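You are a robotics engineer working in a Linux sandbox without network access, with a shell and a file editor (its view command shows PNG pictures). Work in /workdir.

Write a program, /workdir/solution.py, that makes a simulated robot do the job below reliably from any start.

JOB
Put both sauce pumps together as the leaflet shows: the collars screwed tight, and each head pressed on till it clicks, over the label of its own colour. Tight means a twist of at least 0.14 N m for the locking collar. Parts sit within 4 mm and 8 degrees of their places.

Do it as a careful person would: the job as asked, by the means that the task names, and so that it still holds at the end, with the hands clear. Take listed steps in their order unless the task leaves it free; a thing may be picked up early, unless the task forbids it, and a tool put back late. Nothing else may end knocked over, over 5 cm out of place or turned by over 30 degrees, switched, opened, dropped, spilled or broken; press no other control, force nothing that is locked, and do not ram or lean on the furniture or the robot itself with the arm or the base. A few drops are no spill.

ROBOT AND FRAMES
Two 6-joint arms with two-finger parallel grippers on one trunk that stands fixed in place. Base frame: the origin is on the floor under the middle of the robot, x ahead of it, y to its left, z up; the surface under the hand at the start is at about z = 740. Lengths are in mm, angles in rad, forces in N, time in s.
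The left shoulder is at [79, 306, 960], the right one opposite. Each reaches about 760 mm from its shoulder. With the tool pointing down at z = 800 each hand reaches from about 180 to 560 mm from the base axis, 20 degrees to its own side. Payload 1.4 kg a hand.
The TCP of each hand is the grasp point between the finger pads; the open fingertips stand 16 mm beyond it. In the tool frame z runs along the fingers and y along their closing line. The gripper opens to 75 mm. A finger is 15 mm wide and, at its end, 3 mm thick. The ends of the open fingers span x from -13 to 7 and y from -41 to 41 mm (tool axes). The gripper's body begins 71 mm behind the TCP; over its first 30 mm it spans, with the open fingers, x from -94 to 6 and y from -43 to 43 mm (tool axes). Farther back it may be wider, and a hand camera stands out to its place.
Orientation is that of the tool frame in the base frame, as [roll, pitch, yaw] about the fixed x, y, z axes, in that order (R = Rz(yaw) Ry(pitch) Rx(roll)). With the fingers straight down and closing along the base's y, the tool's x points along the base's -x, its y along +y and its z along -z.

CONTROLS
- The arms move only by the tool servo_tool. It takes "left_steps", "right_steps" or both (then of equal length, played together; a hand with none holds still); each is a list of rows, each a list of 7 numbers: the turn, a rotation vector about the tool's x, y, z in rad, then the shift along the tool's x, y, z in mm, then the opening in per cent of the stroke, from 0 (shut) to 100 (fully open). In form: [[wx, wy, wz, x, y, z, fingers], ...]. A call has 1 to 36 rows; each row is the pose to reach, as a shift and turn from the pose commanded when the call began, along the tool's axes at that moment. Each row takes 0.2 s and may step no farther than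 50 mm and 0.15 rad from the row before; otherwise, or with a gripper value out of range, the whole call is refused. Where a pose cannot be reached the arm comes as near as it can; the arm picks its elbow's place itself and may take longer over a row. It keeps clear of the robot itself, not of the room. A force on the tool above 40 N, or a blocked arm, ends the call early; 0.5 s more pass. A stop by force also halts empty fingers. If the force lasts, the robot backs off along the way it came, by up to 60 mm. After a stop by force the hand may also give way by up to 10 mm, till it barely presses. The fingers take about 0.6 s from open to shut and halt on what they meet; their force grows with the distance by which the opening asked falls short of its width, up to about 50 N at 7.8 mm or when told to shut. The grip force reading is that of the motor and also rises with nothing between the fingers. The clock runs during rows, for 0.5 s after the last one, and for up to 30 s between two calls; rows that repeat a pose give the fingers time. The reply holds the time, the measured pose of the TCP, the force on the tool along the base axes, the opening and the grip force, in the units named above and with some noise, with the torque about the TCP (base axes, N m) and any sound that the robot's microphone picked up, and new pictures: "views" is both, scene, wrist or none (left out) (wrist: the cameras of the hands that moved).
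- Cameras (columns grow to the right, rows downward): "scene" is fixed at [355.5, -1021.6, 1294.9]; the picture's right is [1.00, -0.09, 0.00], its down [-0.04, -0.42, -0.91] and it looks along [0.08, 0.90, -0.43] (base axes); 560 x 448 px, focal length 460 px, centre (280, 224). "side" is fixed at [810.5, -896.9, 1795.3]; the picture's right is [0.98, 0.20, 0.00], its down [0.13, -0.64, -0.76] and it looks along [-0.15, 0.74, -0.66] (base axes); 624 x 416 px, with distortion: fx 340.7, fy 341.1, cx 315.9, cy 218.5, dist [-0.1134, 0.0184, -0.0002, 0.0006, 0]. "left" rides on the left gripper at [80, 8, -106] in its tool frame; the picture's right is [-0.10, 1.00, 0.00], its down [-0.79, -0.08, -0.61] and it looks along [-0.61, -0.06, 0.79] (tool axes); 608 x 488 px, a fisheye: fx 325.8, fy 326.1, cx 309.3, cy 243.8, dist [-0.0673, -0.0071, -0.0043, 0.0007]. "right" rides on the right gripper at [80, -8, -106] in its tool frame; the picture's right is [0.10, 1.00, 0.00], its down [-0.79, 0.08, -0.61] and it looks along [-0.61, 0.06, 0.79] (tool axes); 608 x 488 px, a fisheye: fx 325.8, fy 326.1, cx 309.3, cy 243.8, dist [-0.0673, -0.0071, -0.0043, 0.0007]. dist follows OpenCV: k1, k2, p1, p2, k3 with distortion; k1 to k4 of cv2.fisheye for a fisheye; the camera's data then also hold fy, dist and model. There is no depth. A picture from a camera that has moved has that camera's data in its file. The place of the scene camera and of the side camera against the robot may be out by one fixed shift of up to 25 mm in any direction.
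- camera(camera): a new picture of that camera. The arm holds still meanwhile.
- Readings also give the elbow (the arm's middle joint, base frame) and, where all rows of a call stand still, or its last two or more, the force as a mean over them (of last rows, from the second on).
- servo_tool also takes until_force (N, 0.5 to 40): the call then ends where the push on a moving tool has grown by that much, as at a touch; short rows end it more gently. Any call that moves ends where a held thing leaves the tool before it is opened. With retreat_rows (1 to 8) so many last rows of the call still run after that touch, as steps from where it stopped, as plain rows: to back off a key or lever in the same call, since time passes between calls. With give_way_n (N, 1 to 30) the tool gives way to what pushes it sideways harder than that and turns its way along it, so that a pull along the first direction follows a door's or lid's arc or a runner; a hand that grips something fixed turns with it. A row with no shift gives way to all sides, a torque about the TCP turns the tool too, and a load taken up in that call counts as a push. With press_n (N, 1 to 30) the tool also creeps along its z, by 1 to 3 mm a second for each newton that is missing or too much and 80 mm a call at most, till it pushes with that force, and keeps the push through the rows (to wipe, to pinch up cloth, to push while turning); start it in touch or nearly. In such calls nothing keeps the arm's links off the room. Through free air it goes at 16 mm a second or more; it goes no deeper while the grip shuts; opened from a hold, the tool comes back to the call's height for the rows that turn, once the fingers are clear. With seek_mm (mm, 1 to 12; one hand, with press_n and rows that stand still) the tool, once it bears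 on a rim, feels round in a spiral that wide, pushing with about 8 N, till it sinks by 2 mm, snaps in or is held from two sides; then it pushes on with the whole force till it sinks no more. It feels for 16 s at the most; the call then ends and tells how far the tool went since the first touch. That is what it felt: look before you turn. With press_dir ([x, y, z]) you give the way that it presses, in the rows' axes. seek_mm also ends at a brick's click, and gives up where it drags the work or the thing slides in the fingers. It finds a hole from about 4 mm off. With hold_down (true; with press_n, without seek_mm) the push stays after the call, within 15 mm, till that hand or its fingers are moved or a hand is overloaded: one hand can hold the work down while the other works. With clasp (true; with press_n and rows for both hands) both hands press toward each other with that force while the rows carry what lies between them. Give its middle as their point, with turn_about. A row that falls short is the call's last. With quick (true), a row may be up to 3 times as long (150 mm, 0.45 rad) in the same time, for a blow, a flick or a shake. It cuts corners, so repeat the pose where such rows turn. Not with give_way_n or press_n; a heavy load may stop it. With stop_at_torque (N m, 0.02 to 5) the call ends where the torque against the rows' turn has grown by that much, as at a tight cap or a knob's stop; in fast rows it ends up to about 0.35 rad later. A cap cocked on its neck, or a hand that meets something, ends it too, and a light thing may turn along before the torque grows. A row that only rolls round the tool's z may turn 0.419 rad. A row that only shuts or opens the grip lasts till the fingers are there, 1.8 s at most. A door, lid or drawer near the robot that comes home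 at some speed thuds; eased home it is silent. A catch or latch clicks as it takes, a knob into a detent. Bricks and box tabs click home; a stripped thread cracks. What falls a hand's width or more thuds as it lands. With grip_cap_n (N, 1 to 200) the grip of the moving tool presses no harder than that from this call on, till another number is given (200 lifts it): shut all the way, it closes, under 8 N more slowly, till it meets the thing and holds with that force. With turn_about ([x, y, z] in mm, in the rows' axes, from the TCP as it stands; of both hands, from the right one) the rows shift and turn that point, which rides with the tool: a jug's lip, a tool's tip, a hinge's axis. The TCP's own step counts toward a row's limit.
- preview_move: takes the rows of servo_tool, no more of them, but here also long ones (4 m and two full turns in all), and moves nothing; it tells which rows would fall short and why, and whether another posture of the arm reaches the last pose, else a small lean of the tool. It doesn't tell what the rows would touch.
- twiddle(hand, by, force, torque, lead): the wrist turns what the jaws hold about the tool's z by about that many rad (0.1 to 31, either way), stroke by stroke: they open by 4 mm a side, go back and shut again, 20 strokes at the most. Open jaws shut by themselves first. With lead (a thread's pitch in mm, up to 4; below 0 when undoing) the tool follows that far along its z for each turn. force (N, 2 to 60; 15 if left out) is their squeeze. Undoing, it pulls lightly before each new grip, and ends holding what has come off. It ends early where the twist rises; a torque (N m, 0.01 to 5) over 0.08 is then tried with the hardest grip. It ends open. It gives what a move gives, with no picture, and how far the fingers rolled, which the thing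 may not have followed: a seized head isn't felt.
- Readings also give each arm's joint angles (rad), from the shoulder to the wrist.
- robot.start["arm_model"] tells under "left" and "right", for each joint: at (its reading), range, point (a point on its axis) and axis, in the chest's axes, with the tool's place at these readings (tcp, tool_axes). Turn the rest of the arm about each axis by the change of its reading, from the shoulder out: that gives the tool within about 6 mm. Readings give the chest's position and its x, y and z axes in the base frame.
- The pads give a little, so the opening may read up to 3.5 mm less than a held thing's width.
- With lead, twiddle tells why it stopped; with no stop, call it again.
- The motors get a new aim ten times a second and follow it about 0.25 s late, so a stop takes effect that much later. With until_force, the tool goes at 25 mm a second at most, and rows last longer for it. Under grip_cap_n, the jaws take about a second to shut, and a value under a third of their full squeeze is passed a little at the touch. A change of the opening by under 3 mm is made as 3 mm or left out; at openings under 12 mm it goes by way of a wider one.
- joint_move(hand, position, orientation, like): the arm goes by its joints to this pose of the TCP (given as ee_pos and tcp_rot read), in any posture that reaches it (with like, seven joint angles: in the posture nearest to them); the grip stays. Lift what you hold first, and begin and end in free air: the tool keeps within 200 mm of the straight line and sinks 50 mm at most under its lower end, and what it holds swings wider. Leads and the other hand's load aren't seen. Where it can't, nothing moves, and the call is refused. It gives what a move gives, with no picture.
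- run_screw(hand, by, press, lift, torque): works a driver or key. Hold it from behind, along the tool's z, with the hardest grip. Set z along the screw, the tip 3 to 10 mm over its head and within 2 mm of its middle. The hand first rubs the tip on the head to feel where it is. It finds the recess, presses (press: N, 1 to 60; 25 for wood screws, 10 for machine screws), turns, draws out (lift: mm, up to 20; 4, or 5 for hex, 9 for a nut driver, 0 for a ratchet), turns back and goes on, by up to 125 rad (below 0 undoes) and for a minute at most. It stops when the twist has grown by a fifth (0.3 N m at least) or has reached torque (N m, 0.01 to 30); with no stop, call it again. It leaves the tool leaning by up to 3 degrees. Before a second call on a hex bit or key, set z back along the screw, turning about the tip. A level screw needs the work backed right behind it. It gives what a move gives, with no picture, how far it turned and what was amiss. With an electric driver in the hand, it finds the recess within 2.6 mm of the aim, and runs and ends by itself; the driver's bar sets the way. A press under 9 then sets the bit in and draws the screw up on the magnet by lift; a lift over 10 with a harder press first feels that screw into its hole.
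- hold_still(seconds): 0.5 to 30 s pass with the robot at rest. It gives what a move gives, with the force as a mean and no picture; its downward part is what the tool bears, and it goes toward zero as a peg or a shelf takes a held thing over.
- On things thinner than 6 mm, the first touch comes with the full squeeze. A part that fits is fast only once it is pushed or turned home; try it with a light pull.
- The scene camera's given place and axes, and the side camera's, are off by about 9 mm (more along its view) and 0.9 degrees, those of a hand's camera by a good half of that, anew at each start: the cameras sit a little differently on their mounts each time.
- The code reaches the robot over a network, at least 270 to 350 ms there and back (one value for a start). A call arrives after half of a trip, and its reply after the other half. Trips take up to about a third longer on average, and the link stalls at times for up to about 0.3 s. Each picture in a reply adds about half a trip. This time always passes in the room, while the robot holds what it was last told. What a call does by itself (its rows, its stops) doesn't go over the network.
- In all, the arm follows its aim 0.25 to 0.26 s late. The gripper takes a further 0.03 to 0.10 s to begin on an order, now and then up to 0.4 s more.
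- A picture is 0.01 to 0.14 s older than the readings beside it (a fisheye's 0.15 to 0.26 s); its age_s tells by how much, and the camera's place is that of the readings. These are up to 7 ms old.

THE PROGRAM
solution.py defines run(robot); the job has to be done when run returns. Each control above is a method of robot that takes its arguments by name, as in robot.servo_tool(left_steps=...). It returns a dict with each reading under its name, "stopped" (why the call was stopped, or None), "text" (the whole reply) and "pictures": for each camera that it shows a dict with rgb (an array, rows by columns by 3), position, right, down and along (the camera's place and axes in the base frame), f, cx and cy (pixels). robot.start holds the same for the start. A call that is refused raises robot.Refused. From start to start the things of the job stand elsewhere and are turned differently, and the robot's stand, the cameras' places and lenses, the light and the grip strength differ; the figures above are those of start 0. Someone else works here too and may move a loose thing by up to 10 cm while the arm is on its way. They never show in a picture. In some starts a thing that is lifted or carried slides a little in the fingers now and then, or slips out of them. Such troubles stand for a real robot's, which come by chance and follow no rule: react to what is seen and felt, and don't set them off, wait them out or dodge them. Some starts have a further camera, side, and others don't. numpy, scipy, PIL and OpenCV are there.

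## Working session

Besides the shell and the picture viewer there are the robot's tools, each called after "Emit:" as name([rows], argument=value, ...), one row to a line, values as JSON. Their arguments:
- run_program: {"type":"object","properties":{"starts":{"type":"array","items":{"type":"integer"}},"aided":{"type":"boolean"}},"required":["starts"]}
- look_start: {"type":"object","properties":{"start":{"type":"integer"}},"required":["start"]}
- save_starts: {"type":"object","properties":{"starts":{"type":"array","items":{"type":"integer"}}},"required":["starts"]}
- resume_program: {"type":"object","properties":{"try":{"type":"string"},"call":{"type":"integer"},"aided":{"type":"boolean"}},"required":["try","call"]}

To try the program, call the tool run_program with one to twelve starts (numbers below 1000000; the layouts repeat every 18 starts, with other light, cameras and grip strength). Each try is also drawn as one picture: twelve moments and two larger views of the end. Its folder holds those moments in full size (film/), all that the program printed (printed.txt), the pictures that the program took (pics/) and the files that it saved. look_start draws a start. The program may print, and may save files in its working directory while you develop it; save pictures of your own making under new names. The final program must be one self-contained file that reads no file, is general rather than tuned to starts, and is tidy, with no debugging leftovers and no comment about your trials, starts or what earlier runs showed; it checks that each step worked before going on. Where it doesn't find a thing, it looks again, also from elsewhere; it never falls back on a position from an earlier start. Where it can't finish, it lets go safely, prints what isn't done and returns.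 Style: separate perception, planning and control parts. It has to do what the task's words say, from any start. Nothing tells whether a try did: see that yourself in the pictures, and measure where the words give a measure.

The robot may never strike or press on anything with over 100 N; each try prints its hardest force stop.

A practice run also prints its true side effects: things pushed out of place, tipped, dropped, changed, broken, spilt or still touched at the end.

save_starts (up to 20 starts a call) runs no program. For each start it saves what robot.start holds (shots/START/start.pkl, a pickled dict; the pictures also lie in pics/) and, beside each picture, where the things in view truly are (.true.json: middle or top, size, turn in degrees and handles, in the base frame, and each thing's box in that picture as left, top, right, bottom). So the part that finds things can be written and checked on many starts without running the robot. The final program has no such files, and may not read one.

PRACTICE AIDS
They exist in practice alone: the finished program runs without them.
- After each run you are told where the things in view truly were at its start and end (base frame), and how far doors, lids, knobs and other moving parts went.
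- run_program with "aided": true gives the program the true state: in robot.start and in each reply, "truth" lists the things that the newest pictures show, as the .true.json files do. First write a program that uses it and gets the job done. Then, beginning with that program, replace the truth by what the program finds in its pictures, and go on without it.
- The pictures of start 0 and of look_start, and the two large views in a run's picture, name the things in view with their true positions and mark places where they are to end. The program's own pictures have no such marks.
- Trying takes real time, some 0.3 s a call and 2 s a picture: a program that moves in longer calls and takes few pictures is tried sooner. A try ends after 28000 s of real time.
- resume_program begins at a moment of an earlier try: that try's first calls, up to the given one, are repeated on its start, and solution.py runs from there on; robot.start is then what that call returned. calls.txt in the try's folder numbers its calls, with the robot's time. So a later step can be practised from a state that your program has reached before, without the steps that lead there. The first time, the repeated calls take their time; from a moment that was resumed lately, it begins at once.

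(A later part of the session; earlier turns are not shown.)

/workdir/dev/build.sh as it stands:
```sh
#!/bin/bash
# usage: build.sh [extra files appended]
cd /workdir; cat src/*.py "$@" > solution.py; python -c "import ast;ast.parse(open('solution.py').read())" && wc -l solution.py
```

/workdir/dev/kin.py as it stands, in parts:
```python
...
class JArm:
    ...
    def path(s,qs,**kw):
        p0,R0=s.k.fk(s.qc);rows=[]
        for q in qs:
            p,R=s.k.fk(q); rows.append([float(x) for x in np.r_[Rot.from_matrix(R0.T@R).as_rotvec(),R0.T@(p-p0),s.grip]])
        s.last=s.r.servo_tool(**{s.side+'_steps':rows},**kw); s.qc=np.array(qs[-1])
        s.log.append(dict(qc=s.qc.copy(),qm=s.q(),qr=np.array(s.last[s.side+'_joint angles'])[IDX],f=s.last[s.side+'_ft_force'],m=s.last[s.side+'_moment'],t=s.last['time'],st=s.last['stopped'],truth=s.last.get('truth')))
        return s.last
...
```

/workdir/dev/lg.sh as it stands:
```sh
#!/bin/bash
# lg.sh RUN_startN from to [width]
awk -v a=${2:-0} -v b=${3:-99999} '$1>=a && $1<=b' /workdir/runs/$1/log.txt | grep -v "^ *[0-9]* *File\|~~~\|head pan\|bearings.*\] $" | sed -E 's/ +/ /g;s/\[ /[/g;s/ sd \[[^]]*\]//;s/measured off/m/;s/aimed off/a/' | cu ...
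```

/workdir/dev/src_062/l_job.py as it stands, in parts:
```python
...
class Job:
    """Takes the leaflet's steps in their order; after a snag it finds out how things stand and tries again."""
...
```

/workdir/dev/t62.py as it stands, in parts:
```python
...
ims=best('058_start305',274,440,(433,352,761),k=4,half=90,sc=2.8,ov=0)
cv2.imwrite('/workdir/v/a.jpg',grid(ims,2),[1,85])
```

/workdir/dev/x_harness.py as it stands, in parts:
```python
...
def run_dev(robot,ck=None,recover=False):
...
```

Emit:
run_program(starts=[58,59,60,61,62,63,64,65,66,67], aided=false)

```text
start 58: the program ran to its end; ended at 2324 s after 889 calls; force stops 0; side effects: none; picture: runs/062_start58/film.png
truly, at the start (base frame, mm): sauce pump stand middle [352.0, 39.0, 765.0], turned 137.0 degrees; sauce jar middle [487.0, 442.0, 796.0], turned -91.0 degrees; jar lid middle [337.0, 445.0, 754.0], turned -91.0 degrees; pump barrel middle [500.0, 360.0, 799.0], turned -91.0 degrees; pump spring middle [459.0, 288.0, 774.0], turned -91.0 degrees; pump piston middle [405.0, 362.0, 788.0], turned -91.0 degrees; sauce jar middle [455.0, -343.0, 796.0], turned 98.0 degrees; jar lid middle [338.0, -345.0, 754.0], turned -90.0 degrees; pump barrel middle [503.0, -263.0, 799.0], turned -90.0 degrees; pump spring middle [463.0, -190.0, 774.0], turned -90.0 degrees; pump piston middle [408.0, -263.0, 788.0], turned -90.0 degrees; locking collar middle [369.0, 294.0, 752.0], turned -1.0 degrees; yellow pump head middle [287.0, -442.0, 754.0], turned -85.0 degrees; locking collar middle [373.0, -195.0, 752.0], turned 0.0 degrees; red pump head middle [293.0, 346.0, 758.0], turned -91.0 degrees; left sauce pump tray middle [401.0, 374.0, 749.0], turned -91.0 degrees
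truly, at the end (base frame, mm): sauce pump stand middle [353.0, 40.0, 765.0], turned 137.0 degrees; sauce jar middle [315.0, 76.0, 798.0], turned 135.0 degrees; jar lid middle [315.0, 76.0, 855.0], turned 133.0 degrees; pump barrel middle [313.0, 76.0, 834.0], turned -137.0 degrees; pump piston middle [314.0, 76.0, 889.0], turned -151.0 degrees; sauce jar middle [391.0, 4.0, 798.0], turned 135.0 degrees; jar lid middle [391.0, 4.0, 855.0], turned -47.0 degrees; pump barrel middle [391.0, 4.0, 834.0], turned -45.0 degrees; pump spring middle [391.0, 3.0, 815.0], turned -38.0 degrees; pump piston middle [391.0, 5.0, 889.0], turned -60.0 degrees; locking collar middle [313.0, 76.0, 885.0], turned -107.0 degrees; yellow pump head middle [407.0, 22.0, 935.0], turned 137.0 degrees; locking collar middle [391.0, 4.0, 885.0], turned -16.0 degrees; red pump head middle [329.0, 92.0, 935.0], turned 137.0 degrees; left sauce pump tray middle [401.0, 374.0, 749.0], turned -91.0 degrees; right sauce pump tray middle [403.0, -275.0, 749.0], turned -90.0 degrees
Done: fitting the yellow pump's jar
Done: fitting the red pump's jar
Done: fitting the yellow pump's lid
Done: fitting the red pump's lid
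Done: fitting the yellow pump's barrel
Done: fitting the red pump's barrel
Done: fitting the yellow pump's spring
Done: fitting the red pump's spring
Done: fitting the yellow pump's piston
Done: fitting the red pump's piston
Done: fitting the yellow pump's collar
Done: screwing the yellow pump's collar tight
Done: fitting the red pump's collar
Done: screwing the red pump's collar tight
Done: fitting the yellow pump's head
Done: fitting the red pump's head
Both pumps are together.

start 59: the program ran to its end; ended at 2452 s after 905 calls; force stops 0; side effects: none; picture: runs/062_start59/film.png
truly, at the start (base frame, mm): sauce pump stand middle [430.0, 150.0, 765.0], turned -30.0 degrees; sauce jar middle [496.0, 529.0, 796.0], turned -84.0 degrees; jar lid middle [347.0, 514.0, 754.0], turned -84.0 degrees; pump barrel middle [519.0, 449.0, 799.0], turned -84.0 degrees; pump spring middle [487.0, 372.0, 774.0], turned -84.0 degrees; pump piston middle [425.0, 440.0, 788.0], turned -84.0 degrees; sauce jar middle [453.0, -303.0, 796.0], turned 43.0 degrees; jar lid middle [320.0, -294.0, 754.0], turned -93.0 degrees; pump barrel middle [489.0, -220.0, 799.0], turned -93.0 degrees; pump spring middle [453.0, -145.0, 774.0], turned -93.0 degrees; pump piston middle [394.0, -215.0, 788.0], turned -93.0 degrees; locking collar middle [397.0, 368.0, 752.0], turned 6.0 degrees; yellow pump head middle [325.0, -226.0, 758.0], turned -102.0 degrees; locking collar middle [363.0, -146.0, 752.0], turned -3.0 degrees; red pump head middle [315.0, 411.0, 758.0], turned -84.0 degrees; right sauce pump tray middle [389.0, -227.0, 749.0], turned -93.0 degrees
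truly, at the end (base frame, mm): sauce pump stand middle [430.0, 150.0, 765.0], turned -30.0 degrees; sauce jar middle [385.0, 176.0, 798.0], turned -32.0 degrees; jar lid middle [385.0, 176.0, 855.0], turned -33.0 degrees; pump barrel middle [385.0, 177.0, 834.0], turned -122.0 degrees; pump piston middle [385.0, 176.0, 889.0], turned -130.0 degrees; sauce jar middle [475.0, 124.0, 798.0], turned 148.0 degrees; jar lid middle [475.0, 124.0, 855.0], turned 146.0 degrees; pump barrel middle [475.0, 125.0, 834.0], turned -32.0 degrees; pump piston middle [474.0, 125.0, 889.0], turned -67.0 degrees; locking collar middle [385.0, 177.0, 885.0], turned -73.0 degrees; yellow pump head middle [374.0, 157.0, 935.0], turned -30.0 degrees; locking collar middle [475.0, 125.0, 885.0], turned 39.0 degrees; red pump head middle [464.0, 105.0, 935.0], turned -29.0 degrees; left sauce pump tray middle [419.0, 451.0, 749.0], turned -84.0 degrees; red staff t-shirt middle [438.0, -537.0, 784.0], its own corners (two of the hem, then the upper outer ends) [[429.0, -443.0, 744.0], [457.0, -547.0, 742.0], [308.0, -456.0, 752.0], [497.0, -467.0, 741.0]], the middle of its top edge [405.0, -648.0, 745.0], 12% lying open; right sauce pump tray middle [389.0, -227.0, 749.0], turned -93.0 degrees
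Done: fitting the yellow pump's jar
Done: fitting the red pump's jar
Done: fitting the yellow pump's lid
Snag: the right arm fell short
Done: fitting the red pump's lid
Done: fitting the yellow pump's barrel
Done: fitting the red pump's barrel
Done: fitting the yellow pump's spring
Done: fitting the red pump's spring
Done: fitting the yellow pump's piston
Done: fitting the red pump's piston
Done: fitting the yellow pump's collar
Done: screwing the yellow pump's collar tight
Done: fitting the red pump's collar
Done: screwing the red pump's collar tight
Done: fitting the yellow pump's head
Done: fitting the red pump's head
Both pumps are together.

start 60: the program ran to its end; ended at 2801 s after 1095 calls; force stops 0; side effects: none; picture: runs/062_start60/film.png
truly, at the start (base frame, mm): sauce pump stand middle [319.0, 22.0, 765.0], turned -129.0 degrees; sauce jar middle [429.0, 442.0, 796.0], turned -84.0 degrees; jar lid middle [280.0, 427.0, 754.0], turned -84.0 degrees; pump barrel middle [452.0, 361.0, 799.0], turned -84.0 degrees; pump spring middle [420.0, 285.0, 774.0], turned -84.0 degrees; pump piston middle [358.0, 352.0, 788.0], turned -84.0 degrees; sauce jar middle [448.0, -346.0, 796.0], turned -86.0 degrees; jar lid middle [298.0, -356.0, 754.0], turned -86.0 degrees; pump barrel middle [408.0, -258.0, 799.0], turned 107.0 degrees; pump spring middle [413.0, -193.0, 774.0], turned -86.0 degrees; pump piston middle [363.0, -270.0, 788.0], turned -86.0 degrees; locking collar middle [330.0, 281.0, 752.0], turned 6.0 degrees; yellow pump head middle [247.0, -266.0, 758.0], turned -45.0 degrees; locking collar middle [324.0, -204.0, 752.0], turned 4.0 degrees; red pump head middle [248.0, 323.0, 758.0], turned -84.0 degrees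; left sauce pump tray middle [352.0, 363.0, 749.0], turned -84.0 degrees
truly, at the end (base frame, mm): sauce pump stand middle [320.0, 22.0, 765.0], turned -128.0 degrees; sauce jar middle [352.0, 65.0, 798.0], turned -128.0 degrees; jar lid middle [280.0, 427.0, 754.0], turned -84.0 degrees; pump barrel middle [452.0, 361.0, 799.0], turned -84.0 degrees; pump spring middle [420.0, 285.0, 774.0], turned -84.0 degrees; pump piston middle [358.0, 352.0, 788.0], turned -84.0 degrees; sauce jar middle [403.0, -74.0, 792.0], turned -150.0 degrees; jar lid middle [298.0, -356.0, 754.0], turned -86.0 degrees; pump barrel middle [408.0, -258.0, 799.0], turned 107.0 degrees; pump spring middle [413.0, -193.0, 774.0], turned -86.0 degrees; pump piston middle [363.0, -270.0, 788.0], turned -86.0 degrees; locking collar middle [330.0, 281.0, 752.0], turned 6.0 degrees; yellow pump head middle [247.0, -266.0, 758.0], turned -45.0 degrees; locking collar middle [323.0, -204.0, 752.0], turned 4.0 degrees; red pump head middle [248.0, 323.0, 758.0], turned -84.0 degrees; left sauce pump tray middle [352.0, 363.0, 749.0], turned -84.0 degrees
Done: fitting the yellow pump's jar
Snag: the jar does not go in
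Snag: the jar does not go in
Snag: the jar does not go in
Snag: the jar does not go in
Snag: the jar does not go in
Snag: the jar does not go in
Snag: the jar does not go in
Snag: the jar does not go in
Snag: the jar does not go in
Snag: the jar does not go in
Giving up: 10 attempts were in vain
Not done: fitting the red pump's jar; fitting the yellow pump's lid; fitting the red pump's lid; fitting the yellow pump's barrel; fitting the red pump's barrel; fitting the yellow pump's spring; fitting the red pump's spring; fitting the yellow pump's piston; fitting the red pump's piston; fitting the yellow pump's collar; screwing the yellow pump's collar tight; fitting the red pump's collar; screwing the red pump's collar tight; fitting the yellow pump's head; fitting the red pump's head

start 61: the program ran to its end; ended at 3095 s after 1146 calls; force stops 0; side effects: none; picture: runs/062_start61/film.png
truly, at the start (base frame, mm): sauce pump stand middle [298.0, 181.0, 765.0], turned 157.0 degrees; sauce jar middle [434.0, 619.0, 796.0], turned -91.0 degrees; jar lid middle [284.0, 621.0, 754.0], turned -91.0 degrees; pump barrel middle [448.0, 537.0, 799.0], turned -91.0 degrees; pump spring middle [407.0, 464.0, 774.0], turned -91.0 degrees; pump piston middle [353.0, 538.0, 788.0], turned -91.0 degrees; sauce jar middle [438.0, -195.0, 796.0], turned -90.0 degrees; jar lid middle [322.0, -208.0, 754.0], turned 67.0 degrees; pump barrel middle [415.0, -282.0, 795.0], turned -46.0 degrees; pump spring middle [413.0, -40.0, 774.0], turned -90.0 degrees; pump piston middle [358.0, -113.0, 788.0], turned -90.0 degrees; locking collar middle [317.0, 470.0, 752.0], turned -1.0 degrees; yellow pump head middle [258.0, -103.0, 758.0], turned 149.0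 degrees; locking collar middle [323.0, -45.0, 752.0], turned 0.0 degrees; red pump head middle [240.0, 521.0, 758.0], turned -91.0 degrees; red staff t-shirt middle [388.0, -437.0, 784.0], its own corners (two of the hem, then the upper outer ends) [[379.0, -343.0, 744.0], [407.0, -447.0, 742.0], [258.0, -356.0, 752.0], [447.0, -367.0, 741.0]], the middle of its top edge [355.0, -548.0, 745.0], 12% lying open
truly, at the end (base frame, mm): sauce pump stand middle [298.0, 181.0, 765.0], turned 157.0 degrees; sauce jar middle [249.0, 201.0, 798.0], turned -25.0 degrees; jar lid middle [249.0, 201.0, 855.0], turned -26.0 degrees; pump barrel middle [248.0, 201.0, 834.0], turned -117.0 degrees; pump spring middle [248.0, 202.0, 815.0], turned -146.0 degrees; pump piston middle [248.0, 201.0, 889.0], turned -161.0 degrees; sauce jar middle [345.0, 160.0, 798.0], turned -25.0 degrees; jar lid middle [345.0, 160.0, 855.0], turned -27.0 degrees; pump barrel middle [344.0, 160.0, 834.0], turned -26.0 degrees; pump spring middle [344.0, 158.0, 815.0], turned -71.0 degrees; pump piston middle [345.0, 160.0, 889.0], turned -51.0 degrees; locking collar middle [248.0, 201.0, 885.0], turned -86.0 degrees; yellow pump head middle [354.0, 181.0, 935.0], turned 157.0 degrees; locking collar middle [344.0, 160.0, 885.0], turned 34.0 degrees; red pump head middle [257.0, 222.0, 935.0], turned 156.0 degrees; red staff t-shirt middle [388.0, -437.0, 784.0], its own corners (two of the hem, then the upper outer ends) [[379.0, -343.0, 744.0], [407.0, -447.0, 742.0], [258.0, -356.0, 752.0], [447.0, -367.0, 741.0]], the middle of its top edge [355.0, -548.0, 745.0], 12% lying open
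Done: fitting the yellow pump's jar
Done: fitting the red pump's jar
Snag: a part slipped out of the right hand
Snag: the lid does not go in
Snag: the lid does not go in
Done: fitting the yellow pump's lid
Done: fitting the red pump's lid
Done: fitting the yellow pump's barrel
Done: fitting the red pump's barrel
Done: fitting the yellow pump's spring
Done: fitting the red pump's spring
Done: fitting the yellow pump's piston
Done: fitting the red pump's piston
Done: fitting the yellow pump's collar
Done: screwing the yellow pump's collar tight
Done: fitting the red pump's collar
Done: screwing the red pump's collar tight
Done: fitting the yellow pump's head
Done: fitting the red pump's head
Both pumps are together.

start 62: the program ran to its end; ended at 2418 s after 920 calls; force stops 0; side effects: none; picture: runs/062_start62/film.png
truly, at the start (base frame, mm): sauce pump stand middle [386.0, 75.0, 765.0], turned -178.0 degrees; sauce jar middle [433.0, 430.0, 796.0], turned -78.0 degrees; jar lid middle [287.0, 398.0, 754.0], turned -78.0 degrees; pump barrel middle [465.0, 353.0, 799.0], turned -78.0 degrees; pump spring middle [442.0, 274.0, 774.0], turned -78.0 degrees; pump piston middle [373.0, 333.0, 788.0], turned -78.0 degrees; sauce jar middle [438.0, -345.0, 796.0], turned -90.0 degrees; jar lid middle [288.0, -345.0, 754.0], turned -90.0 degrees; pump barrel middle [398.0, -436.0, 795.0], turned 79.0 degrees; pump spring middle [413.0, -190.0, 774.0], turned -90.0 degrees; pump piston middle [358.0, -263.0, 788.0], turned -90.0 degrees; locking collar middle [353.0, 259.0, 752.0], turned 12.0 degrees; yellow pump head middle [246.0, -245.0, 758.0], turned -90.0 degrees; locking collar middle [323.0, -195.0, 752.0], turned 0.0 degrees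; red pump head middle [267.0, 292.0, 758.0], turned -78.0 degrees; right sauce pump tray middle [353.0, -275.0, 749.0], turned -90.0 degrees
truly, at the end (base frame, mm): sauce pump stand middle [386.0, 75.0, 765.0], turned -178.0 degrees; sauce jar middle [438.0, 77.0, 798.0], turned 180.0 degrees; jar lid middle [438.0, 77.0, 855.0], turned 178.0 degrees; pump barrel middle [437.0, 77.0, 834.0], turned -91.0 degrees; pump piston middle [437.0, 78.0, 889.0], turned -108.0 degrees; sauce jar middle [334.0, 75.0, 798.0], turned 0.0 degrees; jar lid middle [334.0, 75.0, 855.0], turned 178.0 degrees; pump barrel middle [335.0, 75.0, 834.0], turned 180.0 degrees; pump piston middle [335.0, 74.0, 889.0], turned -62.0 degrees; locking collar middle [437.0, 77.0, 885.0], turned 26.0 degrees; yellow pump head middle [437.0, 100.0, 935.0], turned -178.0 degrees; locking collar middle [335.0, 75.0, 885.0], turned -17.0 degrees; red pump head middle [334.0, 97.0, 935.0], turned -178.0 degrees; left sauce pump tray middle [365.0, 344.0, 749.0], turned -78.0 degrees; right sauce pump tray middle [353.0, -275.0, 749.0], turned -90.0 degrees; red staff t-shirt middle [388.0, -587.0, 784.0], its own corners (two of the hem, then the upper outer ends) [[379.0, -493.0, 744.0], [407.0, -597.0, 742.0], [258.0, -506.0, 752.0], [447.0, -517.0, 741.0]], the middle of its top edge [355.0, -698.0, 745.0], 12% lying open
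Done: fitting the yellow pump's jar
Done: fitting the red pump's jar
Done: fitting the yellow pump's lid
Done: fitting the red pump's lid
Done: fitting the yellow pump's barrel
Done: fitting the red pump's barrel
Done: fitting the yellow pump's spring
Done: fitting the red pump's spring
Done: fitting the yellow pump's piston
Done: fitting the red pump's piston
Done: fitting the yellow pump's collar
Done: screwing the yellow pump's collar tight
Done: fitting the red pump's collar
Done: screwing the red pump's collar tight
Done: fitting the yellow pump's head
Done: fitting the red pump's head
Both pumps are together.

start 63: the program ran to its end; ended at 2589 s after 957 calls; force stops 0; side effects: none; picture: runs/062_start63/film.png
truly, at the start (base frame, mm): sauce pump stand middle [375.0, 181.0, 765.0], turned 78.0 degrees; sauce jar middle [582.0, 602.0, 796.0], turned -92.0 degrees; jar lid middle [432.0, 608.0, 754.0], turned -92.0 degrees; pump barrel middle [593.0, 519.0, 799.0], turned -92.0 degrees; pump spring middle [550.0, 448.0, 774.0], turned -92.0 degrees; pump piston middle [498.0, 523.0, 788.0], turned -92.0 degrees; sauce jar middle [538.0, -245.0, 796.0], turned -90.0 degrees; jar lid middle [418.0, -247.0, 754.0], turned 113.0 degrees; pump barrel middle [534.0, -343.0, 795.0], turned -72.0 degrees; pump spring middle [513.0, -90.0, 774.0], turned -90.0 degrees; pump piston middle [458.0, -163.0, 788.0], turned -90.0 degrees; locking collar middle [460.0, 457.0, 752.0], turned -2.0 degrees; yellow pump head middle [352.0, -161.0, 758.0], turned -101.0 degrees; locking collar middle [423.0, -95.0, 752.0], turned 0.0 degrees; red pump head middle [385.0, 510.0, 758.0], turned -92.0 degrees; red staff t-shirt middle [488.0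, -487.0, 784.0], its own corners (two of the hem, then the upper outer ends) [[479.0, -393.0, 744.0], [507.0, -497.0, 742.0], [358.0, -406.0, 752.0], [547.0, -417.0, 741.0]], the middle of its top edge [455.0, -598.0, 745.0], 12% lying open
truly, at the end (base frame, mm): sauce pump stand middle [375.0, 181.0, 765.0], turned 78.0 degrees; sauce jar middle [385.0, 231.0, 798.0], turned -103.0 degrees; jar lid middle [385.0, 231.0, 855.0], turned -104.0 degrees; pump barrel middle [385.0, 231.0, 834.0], turned -105.0 degrees; pump piston middle [385.0, 231.0, 889.0], turned -135.0 degrees; sauce jar middle [364.0, 129.0, 798.0], turned -102.0 degrees; jar lid middle [364.0, 129.0, 855.0], turned 76.0 degrees; pump barrel middle [363.0, 129.0, 834.0], turned -15.0 degrees; pump spring middle [363.0, 130.0, 815.0], turned -71.0 degrees; pump piston middle [363.0, 129.0, 889.0], turned -75.0 degrees; locking collar middle [385.0, 231.0, 885.0], turned -77.0 degrees; yellow pump head middle [385.0, 125.0, 935.0], turned 79.0 degrees; locking collar middle [363.0, 129.0, 885.0], turned 29.0 degrees; red pump head middle [406.0, 226.0, 935.0], turned 79.0 degrees; red staff t-shirt middle [488.0, -487.0, 784.0], its own corners (two of the hem, then the upper outer ends) [[479.0, -393.0, 744.0], [507.0, -497.0, 742.0], [358.0, -406.0, 752.0], [547.0, -417.0, 741.0]], the middle of its top edge [455.0, -598.0, 745.0], 12% lying open; left sauce pump tray middle [492.0, 535.0, 749.0], turned -93.0 degrees
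Done: fitting the yellow pump's jar
Done: fitting the red pump's jar
Done: fitting the yellow pump's lid
Done: fitting the red pump's lid
Done: fitting the yellow pump's barrel
Done: fitting the red pump's barrel
Done: fitting the yellow pump's spring
Done: fitting the red pump's spring
Done: fitting the yellow pump's piston
Done: fitting the red pump's piston
Done: fitting the yellow pump's collar
Done: screwing the yellow pump's collar tight
Done: fitting the red pump's collar
Done: screwing the red pump's collar tight
Done: fitting the yellow pump's head
Done: fitting the red pump's head
Both pumps are together.

start 64: the program ran to its end; ended at 2576 s after 950 calls; force stops 0; side effects: none; picture: runs/062_start64/film.png
truly, at the start (base frame, mm): sauce pump stand middle [471.0, 129.0, 765.0], turned 38.0 degrees; sauce jar middle [589.0, 493.0, 796.0], turned -94.0 degrees; jar lid middle [440.0, 504.0, 754.0], turned -94.0 degrees; pump barrel middle [598.0, 410.0, 799.0], turned -94.0 degrees; pump spring middle [553.0, 340.0, 774.0], turned -94.0 degrees; pump piston middle [503.0, 417.0, 788.0], turned -94.0 degrees; sauce jar middle [556.0, -306.0, 796.0], turned 76.0 degrees; jar lid middle [382.0, -291.0, 754.0], turned -173.0 degrees; pump barrel middle [583.0, -385.0, 795.0], turned 180.0 degrees; pump spring middle [563.0, -140.0, 774.0], turned -90.0 degrees; pump piston middle [508.0, -213.0, 788.0], turned -90.0 degrees; locking collar middle [463.0, 352.0, 752.0], turned -4.0 degrees; yellow pump head middle [396.0, -195.0, 758.0], turned -90.0 degrees; locking collar middle [473.0, -145.0, 752.0], turned 0.0 degrees; red pump head middle [390.0, 408.0, 758.0], turned -94.0 degrees; red staff t-shirt middle [538.0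, -537.0, 784.0], its own corners (two of the hem, then the upper outer ends) [[529.0, -443.0, 744.0], [557.0, -547.0, 742.0], [408.0, -456.0, 752.0], [597.0, -467.0, 741.0]], the middle of its top edge [505.0, -648.0, 745.0], 12% lying open
truly, at the end (base frame, mm): sauce pump stand middle [472.0, 129.0, 765.0], turned 38.0 degrees; sauce jar middle [513.0, 160.0, 798.0], turned -144.0 degrees; jar lid middle [513.0, 160.0, 855.0], turned -146.0 degrees; pump barrel middle [514.0, 161.0, 834.0], turned -144.0 degrees; pump piston middle [515.0, 161.0, 889.0], turned -143.0 degrees; sauce jar middle [430.0, 97.0, 798.0], turned 36.0 degrees; jar lid middle [430.0, 97.0, 855.0], turned -146.0 degrees; pump barrel middle [432.0, 98.0, 834.0], turned -55.0 degrees; locking collar middle [514.0, 161.0, 885.0], turned -74.0 degrees; yellow pump head middle [446.0, 80.0, 935.0], turned 39.0 degrees; locking collar middle [432.0, 98.0, 885.0], turned 6.0 degrees; red pump head middle [528.0, 143.0, 935.0], turned 38.0 degrees; left sauce pump tray middle [499.0, 430.0, 749.0], turned -94.0 degrees; red staff t-shirt middle [538.0, -537.0, 784.0], its own corners (two of the hem, then the upper outer ends) [[529.0, -443.0, 744.0], [557.0, -547.0, 742.0], [408.0, -456.0, 752.0], [597.0, -467.0, 741.0]], the middle of its top edge [505.0, -648.0, 745.0], 12% lying open; right sauce pump tray middle [503.0, -225.0, 749.0], turned -90.0 degrees
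Done: fitting the yellow pump's jar
Done: fitting the red pump's jar
Done: fitting the yellow pump's lid
Done: fitting the red pump's lid
Done: fitting the yellow pump's barrel
Done: fitting the red pump's barrel
Done: fitting the yellow pump's spring
Done: fitting the red pump's spring
Done: fitting the yellow pump's piston
Done: fitting the red pump's piston
Done: fitting the yellow pump's collar
Done: screwing the yellow pump's collar tight
Done: fitting the red pump's collar
Done: screwing the red pump's collar tight
Done: fitting the yellow pump's head
Done: fitting the red pump's head
Both pumps are together.

start 65: the program ran to its end; ended at 2724 s after 983 calls; force stops 0; side effects: none; picture: runs/062_start65/film.png
truly, at the start (base frame, mm): sauce pump stand middle [394.0, 97.0, 765.0], turned -180.0 degrees; sauce jar middle [478.0, 440.0, 796.0], turned -81.0 degrees; jar lid middle [330.0, 415.0, 754.0], turned -81.0 degrees; pump barrel middle [507.0, 361.0, 799.0], turned -81.0 degrees; pump spring middle [479.0, 283.0, 774.0], turned -81.0 degrees; pump piston middle [413.0, 346.0, 788.0], turned -81.0 degrees; sauce jar middle [479.0, -404.0, 796.0], turned -90.0 degrees; jar lid middle [287.0, -397.0, 754.0], turned 8.0 degrees; pump barrel middle [494.0, -321.0, 799.0], turned -90.0 degrees; pump spring middle [454.0, -249.0, 774.0], turned -90.0 degrees; pump piston middle [399.0, -322.0, 788.0], turned -90.0 degrees; locking collar middle [389.0, 273.0, 752.0], turned 9.0 degrees; yellow pump head middle [287.0, -304.0, 758.0], turned -90.0 degrees; locking collar middle [364.0, -254.0, 752.0], turned 0.0 degrees; red pump head middle [305.0, 310.0, 758.0], turned -81.0 degrees; right sauce pump tray middle [394.0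, -334.0, 749.0], turned -90.0 degrees
truly, at the end (base frame, mm): sauce pump stand middle [394.0, 97.0, 765.0], turned -180.0 degrees; sauce jar middle [446.0, 98.0, 798.0], turned 178.0 degrees; jar lid middle [446.0, 98.0, 855.0], turned 177.0 degrees; pump barrel middle [446.0, 98.0, 834.0], turned -93.0 degrees; pump piston middle [446.0, 98.0, 889.0], turned -115.0 degrees; sauce jar middle [342.0, 98.0, 798.0], turned -2.0 degrees; jar lid middle [342.0, 98.0, 855.0], turned 177.0 degrees; pump barrel middle [341.0, 97.0, 834.0], turned -3.0 degrees; pump spring middle [341.0, 98.0, 815.0], turned -49.0 degrees; pump piston middle [340.0, 98.0, 889.0], turned -48.0 degrees; locking collar middle [446.0, 98.0, 885.0], turned 34.0 degrees; yellow pump head middle [446.0, 120.0, 935.0], turned 180.0 degrees; locking collar middle [341.0, 97.0, 885.0], turned -3.0 degrees; red pump head middle [341.0, 120.0, 935.0], turned 180.0 degrees; left sauce pump tray middle [406.0, 357.0, 749.0], turned -81.0 degrees; right sauce pump tray middle [394.0, -334.0, 749.0], turned -90.0 degrees
Snag: the jar does not sit right
Done: fitting the yellow pump's jar
Done: fitting the red pump's jar
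Done: fitting the yellow pump's lid
Done: fitting the red pump's lid
Done: fitting the yellow pump's barrel
Done: fitting the red pump's barrel
Done: fitting the yellow pump's spring
Done: fitting the red pump's spring
Done: fitting the yellow pump's piston
Done: fitting the red pump's piston
Done: fitting the yellow pump's collar
Done: screwing the yellow pump's collar tight
Done: fitting the red pump's collar
Done: screwing the red pump's collar tight
Done: fitting the yellow pump's head
Done: fitting the red pump's head
Both pumps are together.

start 66: the program ran to its end; ended at 2407 s after 892 calls; force stops 0; side effects: none; picture: runs/062_start66/film.png
truly, at the start (base frame, mm): sauce pump stand middle [353.0, 135.0, 765.0], turned 100.0 degrees; sauce jar middle [470.0, 588.0, 796.0], turned -84.0 degrees; jar lid middle [321.0, 571.0, 754.0], turned -84.0 degrees; pump barrel middle [494.0, 508.0, 799.0], turned -84.0 degrees; pump spring middle [463.0, 431.0, 774.0], turned -84.0 degrees; pump piston middle [400.0, 498.0, 788.0], turned -84.0 degrees; sauce jar middle [468.0, -248.0, 796.0], turned -41.0 degrees; jar lid middle [335.0, -228.0, 754.0], turned -14.0 degrees; pump barrel middle [502.0, -164.0, 799.0], turned -88.0 degrees; pump spring middle [460.0, -92.0, 774.0], turned -88.0 degrees; pump piston middle [407.0, -166.0, 788.0], turned -88.0 degrees; locking collar middle [373.0, 426.0, 752.0], turned 6.0 degrees; yellow pump head middle [294.0, -152.0, 758.0], turned -88.0 degrees; locking collar middle [370.0, -99.0, 752.0], turned 2.0 degrees; red pump head middle [290.0, 467.0, 758.0], turned -84.0 degrees; red staff t-shirt middle [438.0, -487.0, 784.0], its own corners (two of the hem, then the upper outer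 ends) [[429.0, -393.0, 744.0], [457.0, -497.0, 742.0], [308.0, -406.0, 752.0], [497.0, -417.0, 741.0]], the middle of its top edge [405.0, -598.0, 745.0], 12% lying open
truly, at the end (base frame, mm): sauce pump stand middle [353.0, 135.0, 765.0], turned 100.0 degrees; sauce jar middle [343.0, 186.0, 798.0], turned -82.0 degrees; jar lid middle [343.0, 186.0, 855.0], turned -83.0 degrees; pump barrel middle [343.0, 185.0, 834.0], turned -173.0 degrees; pump spring middle [344.0, 184.0, 815.0], turned -174.0 degrees; pump piston middle [343.0, 184.0, 889.0], turned -127.0 degrees; sauce jar middle [361.0, 84.0, 798.0], turned -81.0 degrees; jar lid middle [361.0, 84.0, 855.0], turned -83.0 degrees; pump barrel middle [360.0, 83.0, 834.0], turned -83.0 degrees; pump piston middle [360.0, 83.0, 889.0], turned -52.0 degrees; locking collar middle [343.0, 185.0, 885.0], turned -82.0 degrees; yellow pump head middle [382.0, 87.0, 935.0], turned 101.0 degrees; locking collar middle [360.0, 83.0, 885.0], turned 70.0 degrees; red pump head middle [365.0, 188.0, 935.0], turned 100.0 degrees; red staff t-shirt middle [438.0, -487.0, 784.0], its own corners (two of the hem, then the upper outer ends) [[429.0, -393.0, 744.0], [457.0, -497.0, 742.0], [308.0, -406.0, 752.0], [497.0, -417.0, 741.0]], the middle of its top edge [405.0, -598.0, 745.0], 12% lying open; left sauce pump tray middle [393.0, 509.0, 749.0], turned -84.0 degrees
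Done: fitting the yellow pump's jar
Done: fitting the red pump's jar
Done: fitting the yellow pump's lid
Done: fitting the red pump's lid
Done: fitting the yellow pump's barrel
Snag: the left arm stopped: stopped in row 6 (left hand): the held thing left the tool; the commanded pose is now the measured one
Snag: a part slipped out of the left hand
Done: fitting the red pump's barrel
Done: fitting the yellow pump's spring
Done: fitting the red pump's spring
Done: fitting the yellow pump's piston
Done: fitting the red pump's piston
Done: fitting the yellow pump's collar
Done: screwing the yellow pump's collar tight
Done: fitting the red pump's collar
Done: screwing the red pump's collar tight
Done: fitting the yellow pump's head
Done: fitting the red pump's head
Both pumps are together.

start 67: the program ran to its end; ended at 2386 s after 885 calls; force stops 0; side effects: none; picture: runs/062_start67/film.png
truly, at the start (base frame, mm): sauce pump stand middle [363.0, 66.0, 765.0], turned 8.0 degrees; sauce jar middle [454.0, 373.0, 796.0], turned -95.0 degrees; jar lid middle [304.0, 387.0, 754.0], turned -95.0 degrees; pump barrel middle [461.0, 290.0, 799.0], turned -95.0 degrees; pump spring middle [415.0, 221.0, 774.0], turned -95.0 degrees; pump piston middle [367.0, 299.0, 788.0], turned -95.0 degrees; sauce jar middle [412.0, -426.0, 796.0], turned 91.0 degrees; jar lid middle [248.0, -383.0, 754.0], turned -153.0 degrees; pump barrel middle [462.0, -329.0, 799.0], turned -93.0 degrees; pump spring middle [425.0, -254.0, 774.0], turned -93.0 degrees; pump piston middle [367.0, -325.0, 788.0], turned -93.0 degrees; locking collar middle [326.0, 234.0, 752.0], turned -5.0 degrees; yellow pump head middle [256.0, -302.0, 758.0], turned -93.0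 degrees; locking collar middle [335.0, -255.0, 752.0], turned -3.0 degrees; red pump head middle [253.0, 291.0, 758.0], turned -95.0 degrees; right sauce pump tray middle [362.0, -336.0, 749.0], turned -93.0 degrees
truly, at the end (base frame, mm): sauce pump stand middle [363.0, 66.0, 765.0], turned 8.0 degrees; sauce jar middle [415.0, 73.0, 798.0], turned -174.0 degrees; jar lid middle [415.0, 73.0, 855.0], turned -176.0 degrees; pump barrel middle [414.0, 72.0, 834.0], turned -175.0 degrees; sauce jar middle [312.0, 58.0, 798.0], turned -174.0 degrees; jar lid middle [312.0, 58.0, 855.0], turned 4.0 degrees; pump barrel middle [311.0, 58.0, 834.0], turned 4.0 degrees; pump spring middle [311.0, 57.0, 815.0], turned -62.0 degrees; pump piston middle [311.0, 58.0, 889.0], turned -43.0 degrees; locking collar middle [414.0, 72.0, 885.0], turned 18.0 degrees; yellow pump head middle [314.0, 36.0, 935.0], turned 8.0 degrees; locking collar middle [311.0, 58.0, 885.0], turned -12.0 degrees; red pump head middle [417.0, 50.0, 935.0], turned 8.0 degrees; right sauce pump tray middle [362.0, -336.0, 749.0], turned -93.0 degrees; left sauce pump tray middle [363.0, 311.0, 749.0], turned -95.0 degrees; red staff t-shirt middle [388.0, -637.0, 784.0], its own corners (two of the hem, then the upper outer ends) [[379.0, -543.0, 744.0], [407.0, -647.0, 742.0], [258.0, -556.0, 752.0], [447.0, -567.0, 741.0]], the middle of its top edge [355.0, -748.0, 745.0], 12% lying open
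Done: fitting the yellow pump's jar
Done: fitting the red pump's jar
Done: fitting the yellow pump's lid
Done: fitting the red pump's lid
Done: fitting the yellow pump's barrel
Done: fitting the red pump's barrel
Done: fitting the yellow pump's spring
Done: fitting the red pump's spring
Done: fitting the yellow pump's piston
Done: fitting the red pump's piston
Done: fitting the yellow pump's collar
Done: screwing the yellow pump's collar tight
Done: fitting the red pump's collar
Done: screwing the red pump's collar tight
Done: fitting the yellow pump's head
Done: fitting the red pump's head
Both pumps are together.
```

View /workdir/runs/062_start60/film.png

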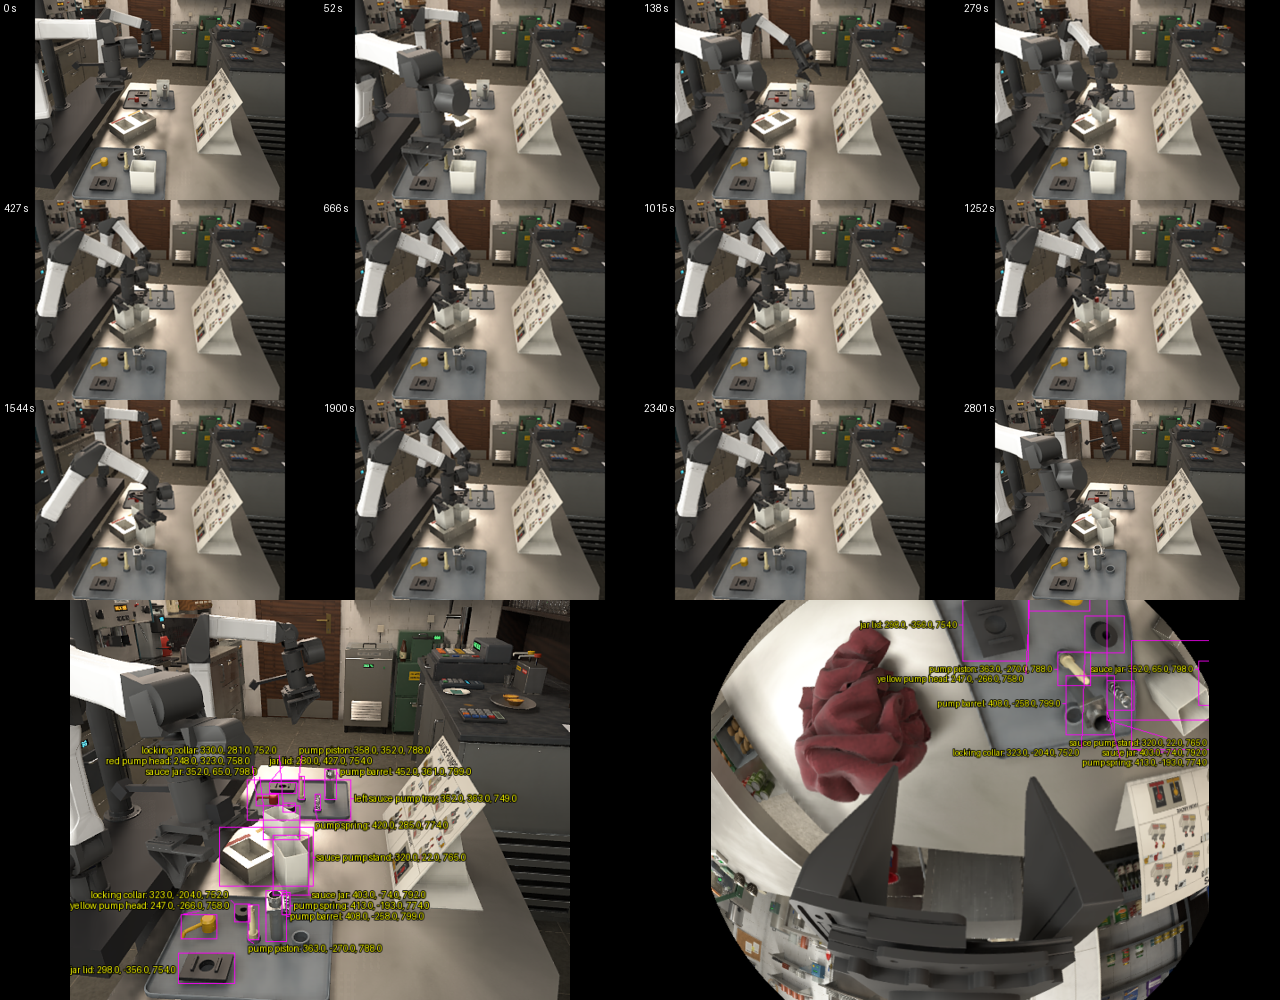

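```bash
cd /workdir && ls runs/062_start60 && ls runs/062_start60/pics | wc -l && sed -n 95,135p runs/062_start60/calls.txt | cut -c1-110; cat dev/x_a.py
```

```text
calls.txt
film
film.png
pics
printed.txt
solution.py
920
95 322.1 s servo_tool
96 323.7 s servo_tool
97 328.0 s servo_tool
98 331.8 s servo_tool
99 332.9 s servo_tool
100 334.2 s servo_tool
101 338.6 s servo_tool
102 342.4 s servo_tool
103 346.3 s servo_tool
104 348.1 s servo_tool
105 349.1 s servo_tool
106 350.4 s servo_tool
107 352.7 s servo_tool
108 356.6 s servo_tool
109 357.6 s servo_tool
110 358.8 s servo_tool
111 363.1 s servo_tool
112 365.0 s servo_tool
113 366.1 s servo_tool
114 367.6 s servo_tool
115 370.0 s servo_tool
116 373.8 s servo_tool
117 374.9 s servo_tool
118 376.4 s servo_tool
119 380.7 s servo_tool
120 382.6 s servo_tool
121 383.6 s servo_tool
122 384.9 s servo_tool
123 387.1 s servo_tool
124 391.0 s servo_tool
125 392.1 s servo_tool
126 393.5 s servo_tool
127 395.8 s servo_tool
128 396.9 s servo_tool
129 398.2 s servo_tool
130 400.5 s servo_tool
131 404.4 s servo_tool
132 405.5 s servo_tool
133 406.8 s servo_tool
134 411.1 s servo_tool
135 415.0 s servo_tool
def run(robot): run_dev(robot)
```

```bash
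cd /workdir && cat > dev/x_few.py <<'E'
ATTEMPTS=2
_work=Job.work
def work(job):
    job.steps=job.steps[:2];_work(job)
Job.work=work
def run(robot): run_dev(robot)
E
dev/build.sh dev/x_harness.py dev/x_few.py
```

```text
3025 solution.py
```

Emit:
run_program(starts=[60], aided=true)

```text
start 60: the program ran to its end; ended at 355 s after 118 calls; force stops 0; side effects: none; picture: runs/063_start60/film.png
truly, at the start (base frame, mm): sauce pump stand middle [319.0, 22.0, 765.0], turned -129.0 degrees; sauce jar middle [429.0, 442.0, 796.0], turned -84.0 degrees; jar lid middle [280.0, 427.0, 754.0], turned -84.0 degrees; pump barrel middle [452.0, 361.0, 799.0], turned -84.0 degrees; pump spring middle [420.0, 285.0, 774.0], turned -84.0 degrees; pump piston middle [358.0, 352.0, 788.0], turned -84.0 degrees; sauce jar middle [448.0, -346.0, 796.0], turned -86.0 degrees; jar lid middle [298.0, -356.0, 754.0], turned -86.0 degrees; pump barrel middle [408.0, -258.0, 799.0], turned 107.0 degrees; pump spring middle [413.0, -193.0, 774.0], turned -86.0 degrees; pump piston middle [363.0, -270.0, 788.0], turned -86.0 degrees; locking collar middle [330.0, 281.0, 752.0], turned 6.0 degrees; yellow pump head middle [247.0, -266.0, 758.0], turned -45.0 degrees; locking collar middle [324.0, -204.0, 752.0], turned 4.0 degrees; red pump head middle [248.0, 323.0, 758.0], turned -84.0 degrees; left sauce pump tray middle [352.0, 363.0, 749.0], turned -84.0 degrees
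truly, at the end (base frame, mm): sauce pump stand middle [319.0, 22.0, 765.0], turned -129.0 degrees; sauce jar middle [352.0, 65.0, 798.0], turned -128.0 degrees; jar lid middle [280.0, 427.0, 754.0], turned -84.0 degrees; pump barrel middle [452.0, 361.0, 799.0], turned -84.0 degrees; pump spring middle [420.0, 285.0, 774.0], turned -84.0 degrees; pump piston middle [358.0, 352.0, 788.0], turned -84.0 degrees; sauce jar middle [286.0, -20.0, 798.0], turned -129.0 degrees; jar lid middle [298.0, -356.0, 754.0], turned -86.0 degrees; pump barrel middle [408.0, -258.0, 799.0], turned 107.0 degrees; pump spring middle [413.0, -193.0, 774.0], turned -86.0 degrees; pump piston middle [363.0, -270.0, 788.0], turned -86.0 degrees; locking collar middle [330.0, 281.0, 752.0], turned 6.0 degrees; yellow pump head middle [247.0, -266.0, 758.0], turned -45.0 degrees; locking collar middle [323.0, -204.0, 752.0], turned 4.0 degrees; red pump head middle [248.0, 323.0, 758.0], turned -84.0 degrees; left sauce pump tray middle [352.0, 363.0, 749.0], turned -84.0 degrees
118 Both pumps are together.
```

```bash
cd /workdir && dev/lg.sh 063_start60 28 120 190 | grep -v "CHECKP" | tail -62; ls runs/062_start60/pics | grep png | sed -n 18,75p | tr '\n' ' '; cat runs/062_start60/pics/$(ls runs/062_start60/pics | grep json | sed -n 50p) | head -c 700
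```

```text
 47 look l barrel:0.49/90 *jar:0.82/135
 49 look l *jar:0.73/154
 51 look l *jar:0.61/182
 52 gripped 57.6 16.8 place [13.8 -0. 95.8] F [0. -1. 5.5] M [0.01 0.11 -0.03]
 54 look l *jar:0.72/157
 56 look l *stand:0.75/325
 58 look r *stand:0.69/174 *jar:0.91/65
 59 look l *stand:0.81/313 *jar:0.68/158
 59 m [-4.1 2.8 14.5] rot [0.4 0.8 0.5] q 0.74 st 0.0 | jar [349 65 856] y-128 t1 sta [319 22 765] y-129 t0
 60 a [2.2 -2.2 6.1] rot [-0.7 -0.8 -0.2] at mouth [-0. -0.46]
 61 look r *stand:0.69/179 *jar:0.93/60
 62 look l *stand:0.82/347 *jar:0.65/158
 62 m [1.3 -2.9 6.6] rot [-0.7 -0.7 -0.3] q 0.72 st 0.0 | jar [353 61 848] y-129 t1 sta [319 22 765] y-129 t0
 64 a [2.4 -2.6 6.9] rot [-0.6 -0.8 0.3] at mouth [0. -0.61]
 65 dipped off [-1.4 0.5 -7.5] rot [0.7 0.6 0.3] at mouth [1.53 -1.82] F [-1.1 0.1 -1. ] M [0.03 -0.02 0.02]
 66 look r *stand:0.65/162 *jar:0.89/36
 67 look l *stand:0.82/341 *jar:0.59/136
 67 m [-1.6 0.7 -7.5] rot [0.6 0.9 0.2] q 0.65 st 0.0 | jar [352 63 834] y-128 t1 sta [319 22 765] y-129 t0
 68 lowered (0, 3) off [-0.8 0.6 -23.5] rot [-0. 0.1 0.1] F [1.3 -0.1 0.9] M [0.01 0.06 0.01]
 69 look r *stand:0.63/175 *jar:0.88/29
 70 look l *stand:0.81/389 *jar:0.61/132
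 70 m [-1.4 0.2 -24.7] rot [-0.3 0.3 -0.1] q 0.65 st 0.0 | jar [351 64 817] y-129 t0 sta [319 22 765] y-129 t0
 71 lowered (3, 3) off [-1. 0.7 -43.3] rot [0.2 0.4 0.1] F [-0.5 0.6 6.1] M [-0.25 -0.02 0.01]
 72 look r *stand:0.60/175 *jar:0.83/38
 73 look l *stand:0.84/413 *jar:0.57/128
 73 m [-0.9 1.3 -43.1] rot [0.1 0.3 0.1] q 0.63 st 0.0 | jar [352 64 799] y-128 t0 sta [319 22 765] y-129 t0
 77 look r *stand:0.64/175 *jar:0.62/50
 78 look l *stand:0.80/370 *jar:0.71/125
 78 m [-0.6 0.7 -43.5] rot [-0.4 0.1 -0.3] q 0.68 st 0.0 | jar [352 65 798] y-128 t0 sta [319 22 765] y-129 t0
 79 >>> Done: fitting the yellow pump's jar
 79 TAKE jar right at [460. -346. 745.] tilt 0 pitch -0 cost 0.7 h 80
 82 look r *jar:0.81/142
 84 look r *jar:0.72/162
 87 look r *jar:0.49/185
 88 gripped 57.5 16.6 place [-1.7 0. 96.4] F [-0.1 -1.5 4. ] M [0.12 0. -0.05]
 90 look r *jar:0.51/154
 93 look r *stand:0.73/256
 95 look l *stand:0.81/204 *jar:0.89/27
 96 look r *stand:0.74/256 *jar:0.54/155
 96 m [-3.6 -3.5 14.3] rot [-1.3 0.1 -0.1] q 0.59 st 0.0 | jar [284 -20 855] y-129 t1 sta [319 22 765] y-129 t0
 98 a [1.9 0.8 5.7] rot [0.4 -0.7 0. ] at mouth [-0.08 -1.08]
 99 look l *stand:0.80/204 *jar:0.72/34
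 100 look r *stand:0.70/263 *jar:0.60/154
 100 m [0.8 0.8 6. ] rot [0.1 -0.6 -0. ] q 0.62 st 0.0 | jar [288 -17 847] y-128 t1 sta [319 22 765] y-129 t0
 102 a [1.6 1.5 5.7] rot [0.6 -0.7 0.1] at mouth [-0.36 -0.41]
 103 dipped off [-1.6 -1. -4.9] rot [-0.5 0.4 0.2] at mouth [0.2 0.79] F [-0.2 -0.5 -0.5] M [-0.01 0.02 0. ]
 104 look l *stand:0.84/197 *jar:0.64/23
 105 look r *stand:0.72/282 *jar:0.61/135
 105 m [-1.4 -2. -4.5] rot [-0.7 0.3 0. ] q 0.61 st 0.0 | jar [287 -19 836] y-128 t1 sta [319 22 765] y-129 t0
 106 lowered (0, 3) off [-1.6 -3. -24.9] rot [-0.8 0.3 -0. ] F [0.4 0.6 1.8] M [-0.05 0.05 -0.01]
 107 look l *stand:0.80/204 *jar:0.87/23
 108 look r *stand:0.76/310 *jar:0.63/131
 108 m [-1.1 -2.2 -25.9] rot [-0.7 0.4 -0. ] q 0.66 st 0.0 | jar [286 -20 815] y-128 t1 sta [319 22 765] y-129 t0
 109 lowered (3, 3) off [-0.8 -2.3 -42.3] rot [-0.7 0.3 -0.1] F [0.1 0.4 5.7] M [-0.08 -0.2 0.02]
 110 look l *stand:0.80/205 *jar:0.80/23
 111 look r *stand:0.77/323 *jar:0.60/128
 111 m [-0.9 -2.3 -42.2] rot [-0.7 0.2 0. ] q 0.62 st 0.0 | jar [287 -20 799] y-128 t0 sta [319 22 765] y-129 t0
 115 look l *stand:0.79/205 *jar:0.75/45
 116 look r *stand:0.69/290 *jar:0.71/139
 116 m [-0.7 -2.7 -43.2] rot [-0.6 -0.1 -0.4] q 0.71 st 0.0 | jar [286 -20 798] y-129 t0 sta [319 22 765] y-129 t0
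 117 >>> Done: fitting the red pump's jar
 118 >>> Both pumps are together.
042_right.png 044_right.png 047_right.png 052_right.png 057_left.png 061_right.png 065_left.png 067_left.png 070_left.png 073_left.png 076_left.png 078_right.png 079_left.png 082_right.png 083_left.png 089_right.png 090_left.png 092_right.png 093_left.png 095_right.png 097_left.png 1002_left.png 1003_right.png 1009_left.png 1010_right.png 1013_left.png 1014_right.png 1016_left.png 1017_right.png 101_right.png 1020_left.png 1021_right.png 102_left.png 1032_left.png 1033_right.png 1036_left.png 1037_right.png 1041_left.png 1042_right.png 1047_right.png 1049_right.png 1055_right.png 1057_right.png 1059_right.png 1061_right.png 1065_right.png 1067_right.png 1069_left.png 1070_right.png 1072_left.png 1073_right.png 107_right.png 1080_left.png 1081_right.png 1084_left.png 1085_right.png 1092_left.png 1093_right.png {"position": [287.9, 137.5, 973.2], "right": [0.7033, 0.71, -0.0367], "down": [0.5231, -0.4818, 0.703], "along": [0.4815, -0.5136, -0.7102], "f": 325.8, "cx": 309.3, "cy": 243.8, "fy": 326.1, "dist": [-0.0673, -0.0071, -0.0043, 0.0007], "model": "fisheye", "age_s": 0.223}
```

```bash
cd /workdir && ls runs/062_start60/pics | grep png | sort -n | sed -n 36,75p | tr '\n' ' '; cat > dev/t64.py <<'E'
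import sys,cv2,numpy as np,glob,os
run=sys.argv[1];ims=[]
for n in sys.argv[2].split(','):
    f=glob.glob(f'/workdir/runs/{run}/pics/{int(n):03d}_*.png')[0];im=cv2.imread(f)
    if len(sys.argv)>3:
        x0,y0,x1,y1=map(int,sys.argv[3].split(','));im=im[y0:y1,x0:x1];im=cv2.resize(im,None,fx=608/im.shape[1],fy=608/im.shape[1],interpolation=cv2.INTER_CUBIC)
    cv2.putText(im,os.path.basename(f),(5,15),0,.5,(0,255,255));ims.append(im)
ims+= [0*ims[0]]*(len(ims)%2)
cv2.imwrite('/workdir/v/a.jpg',np.vstack([np.hstack(ims[k:k+2]) for k in range(0,len(ims),2)]),[1,85])
E
```

```text
093_left.png 095_right.png 097_left.png 101_right.png 102_left.png 107_right.png 109_right.png 112_right.png 115_right.png 119_right.png 121_left.png 122_right.png 126_left.png 127_right.png 133_left.png 134_right.png 137_left.png 138_right.png 142_left.png 143_right.png 146_left.png 147_right.png 150_left.png 151_right.png 155_left.png 156_right.png 158_left.png 159_right.png 162_left.png 164_right.png 170_left.png 171_right.png 175_left.png 176_right.png 178_left.png 179_right.png 182_left.png 183_right.png 188_left.png 189_right.png 
```

```bash
cd /workdir && python dev/t64.py 062_start60 126,127,133,134
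```

```text
(no output)
```

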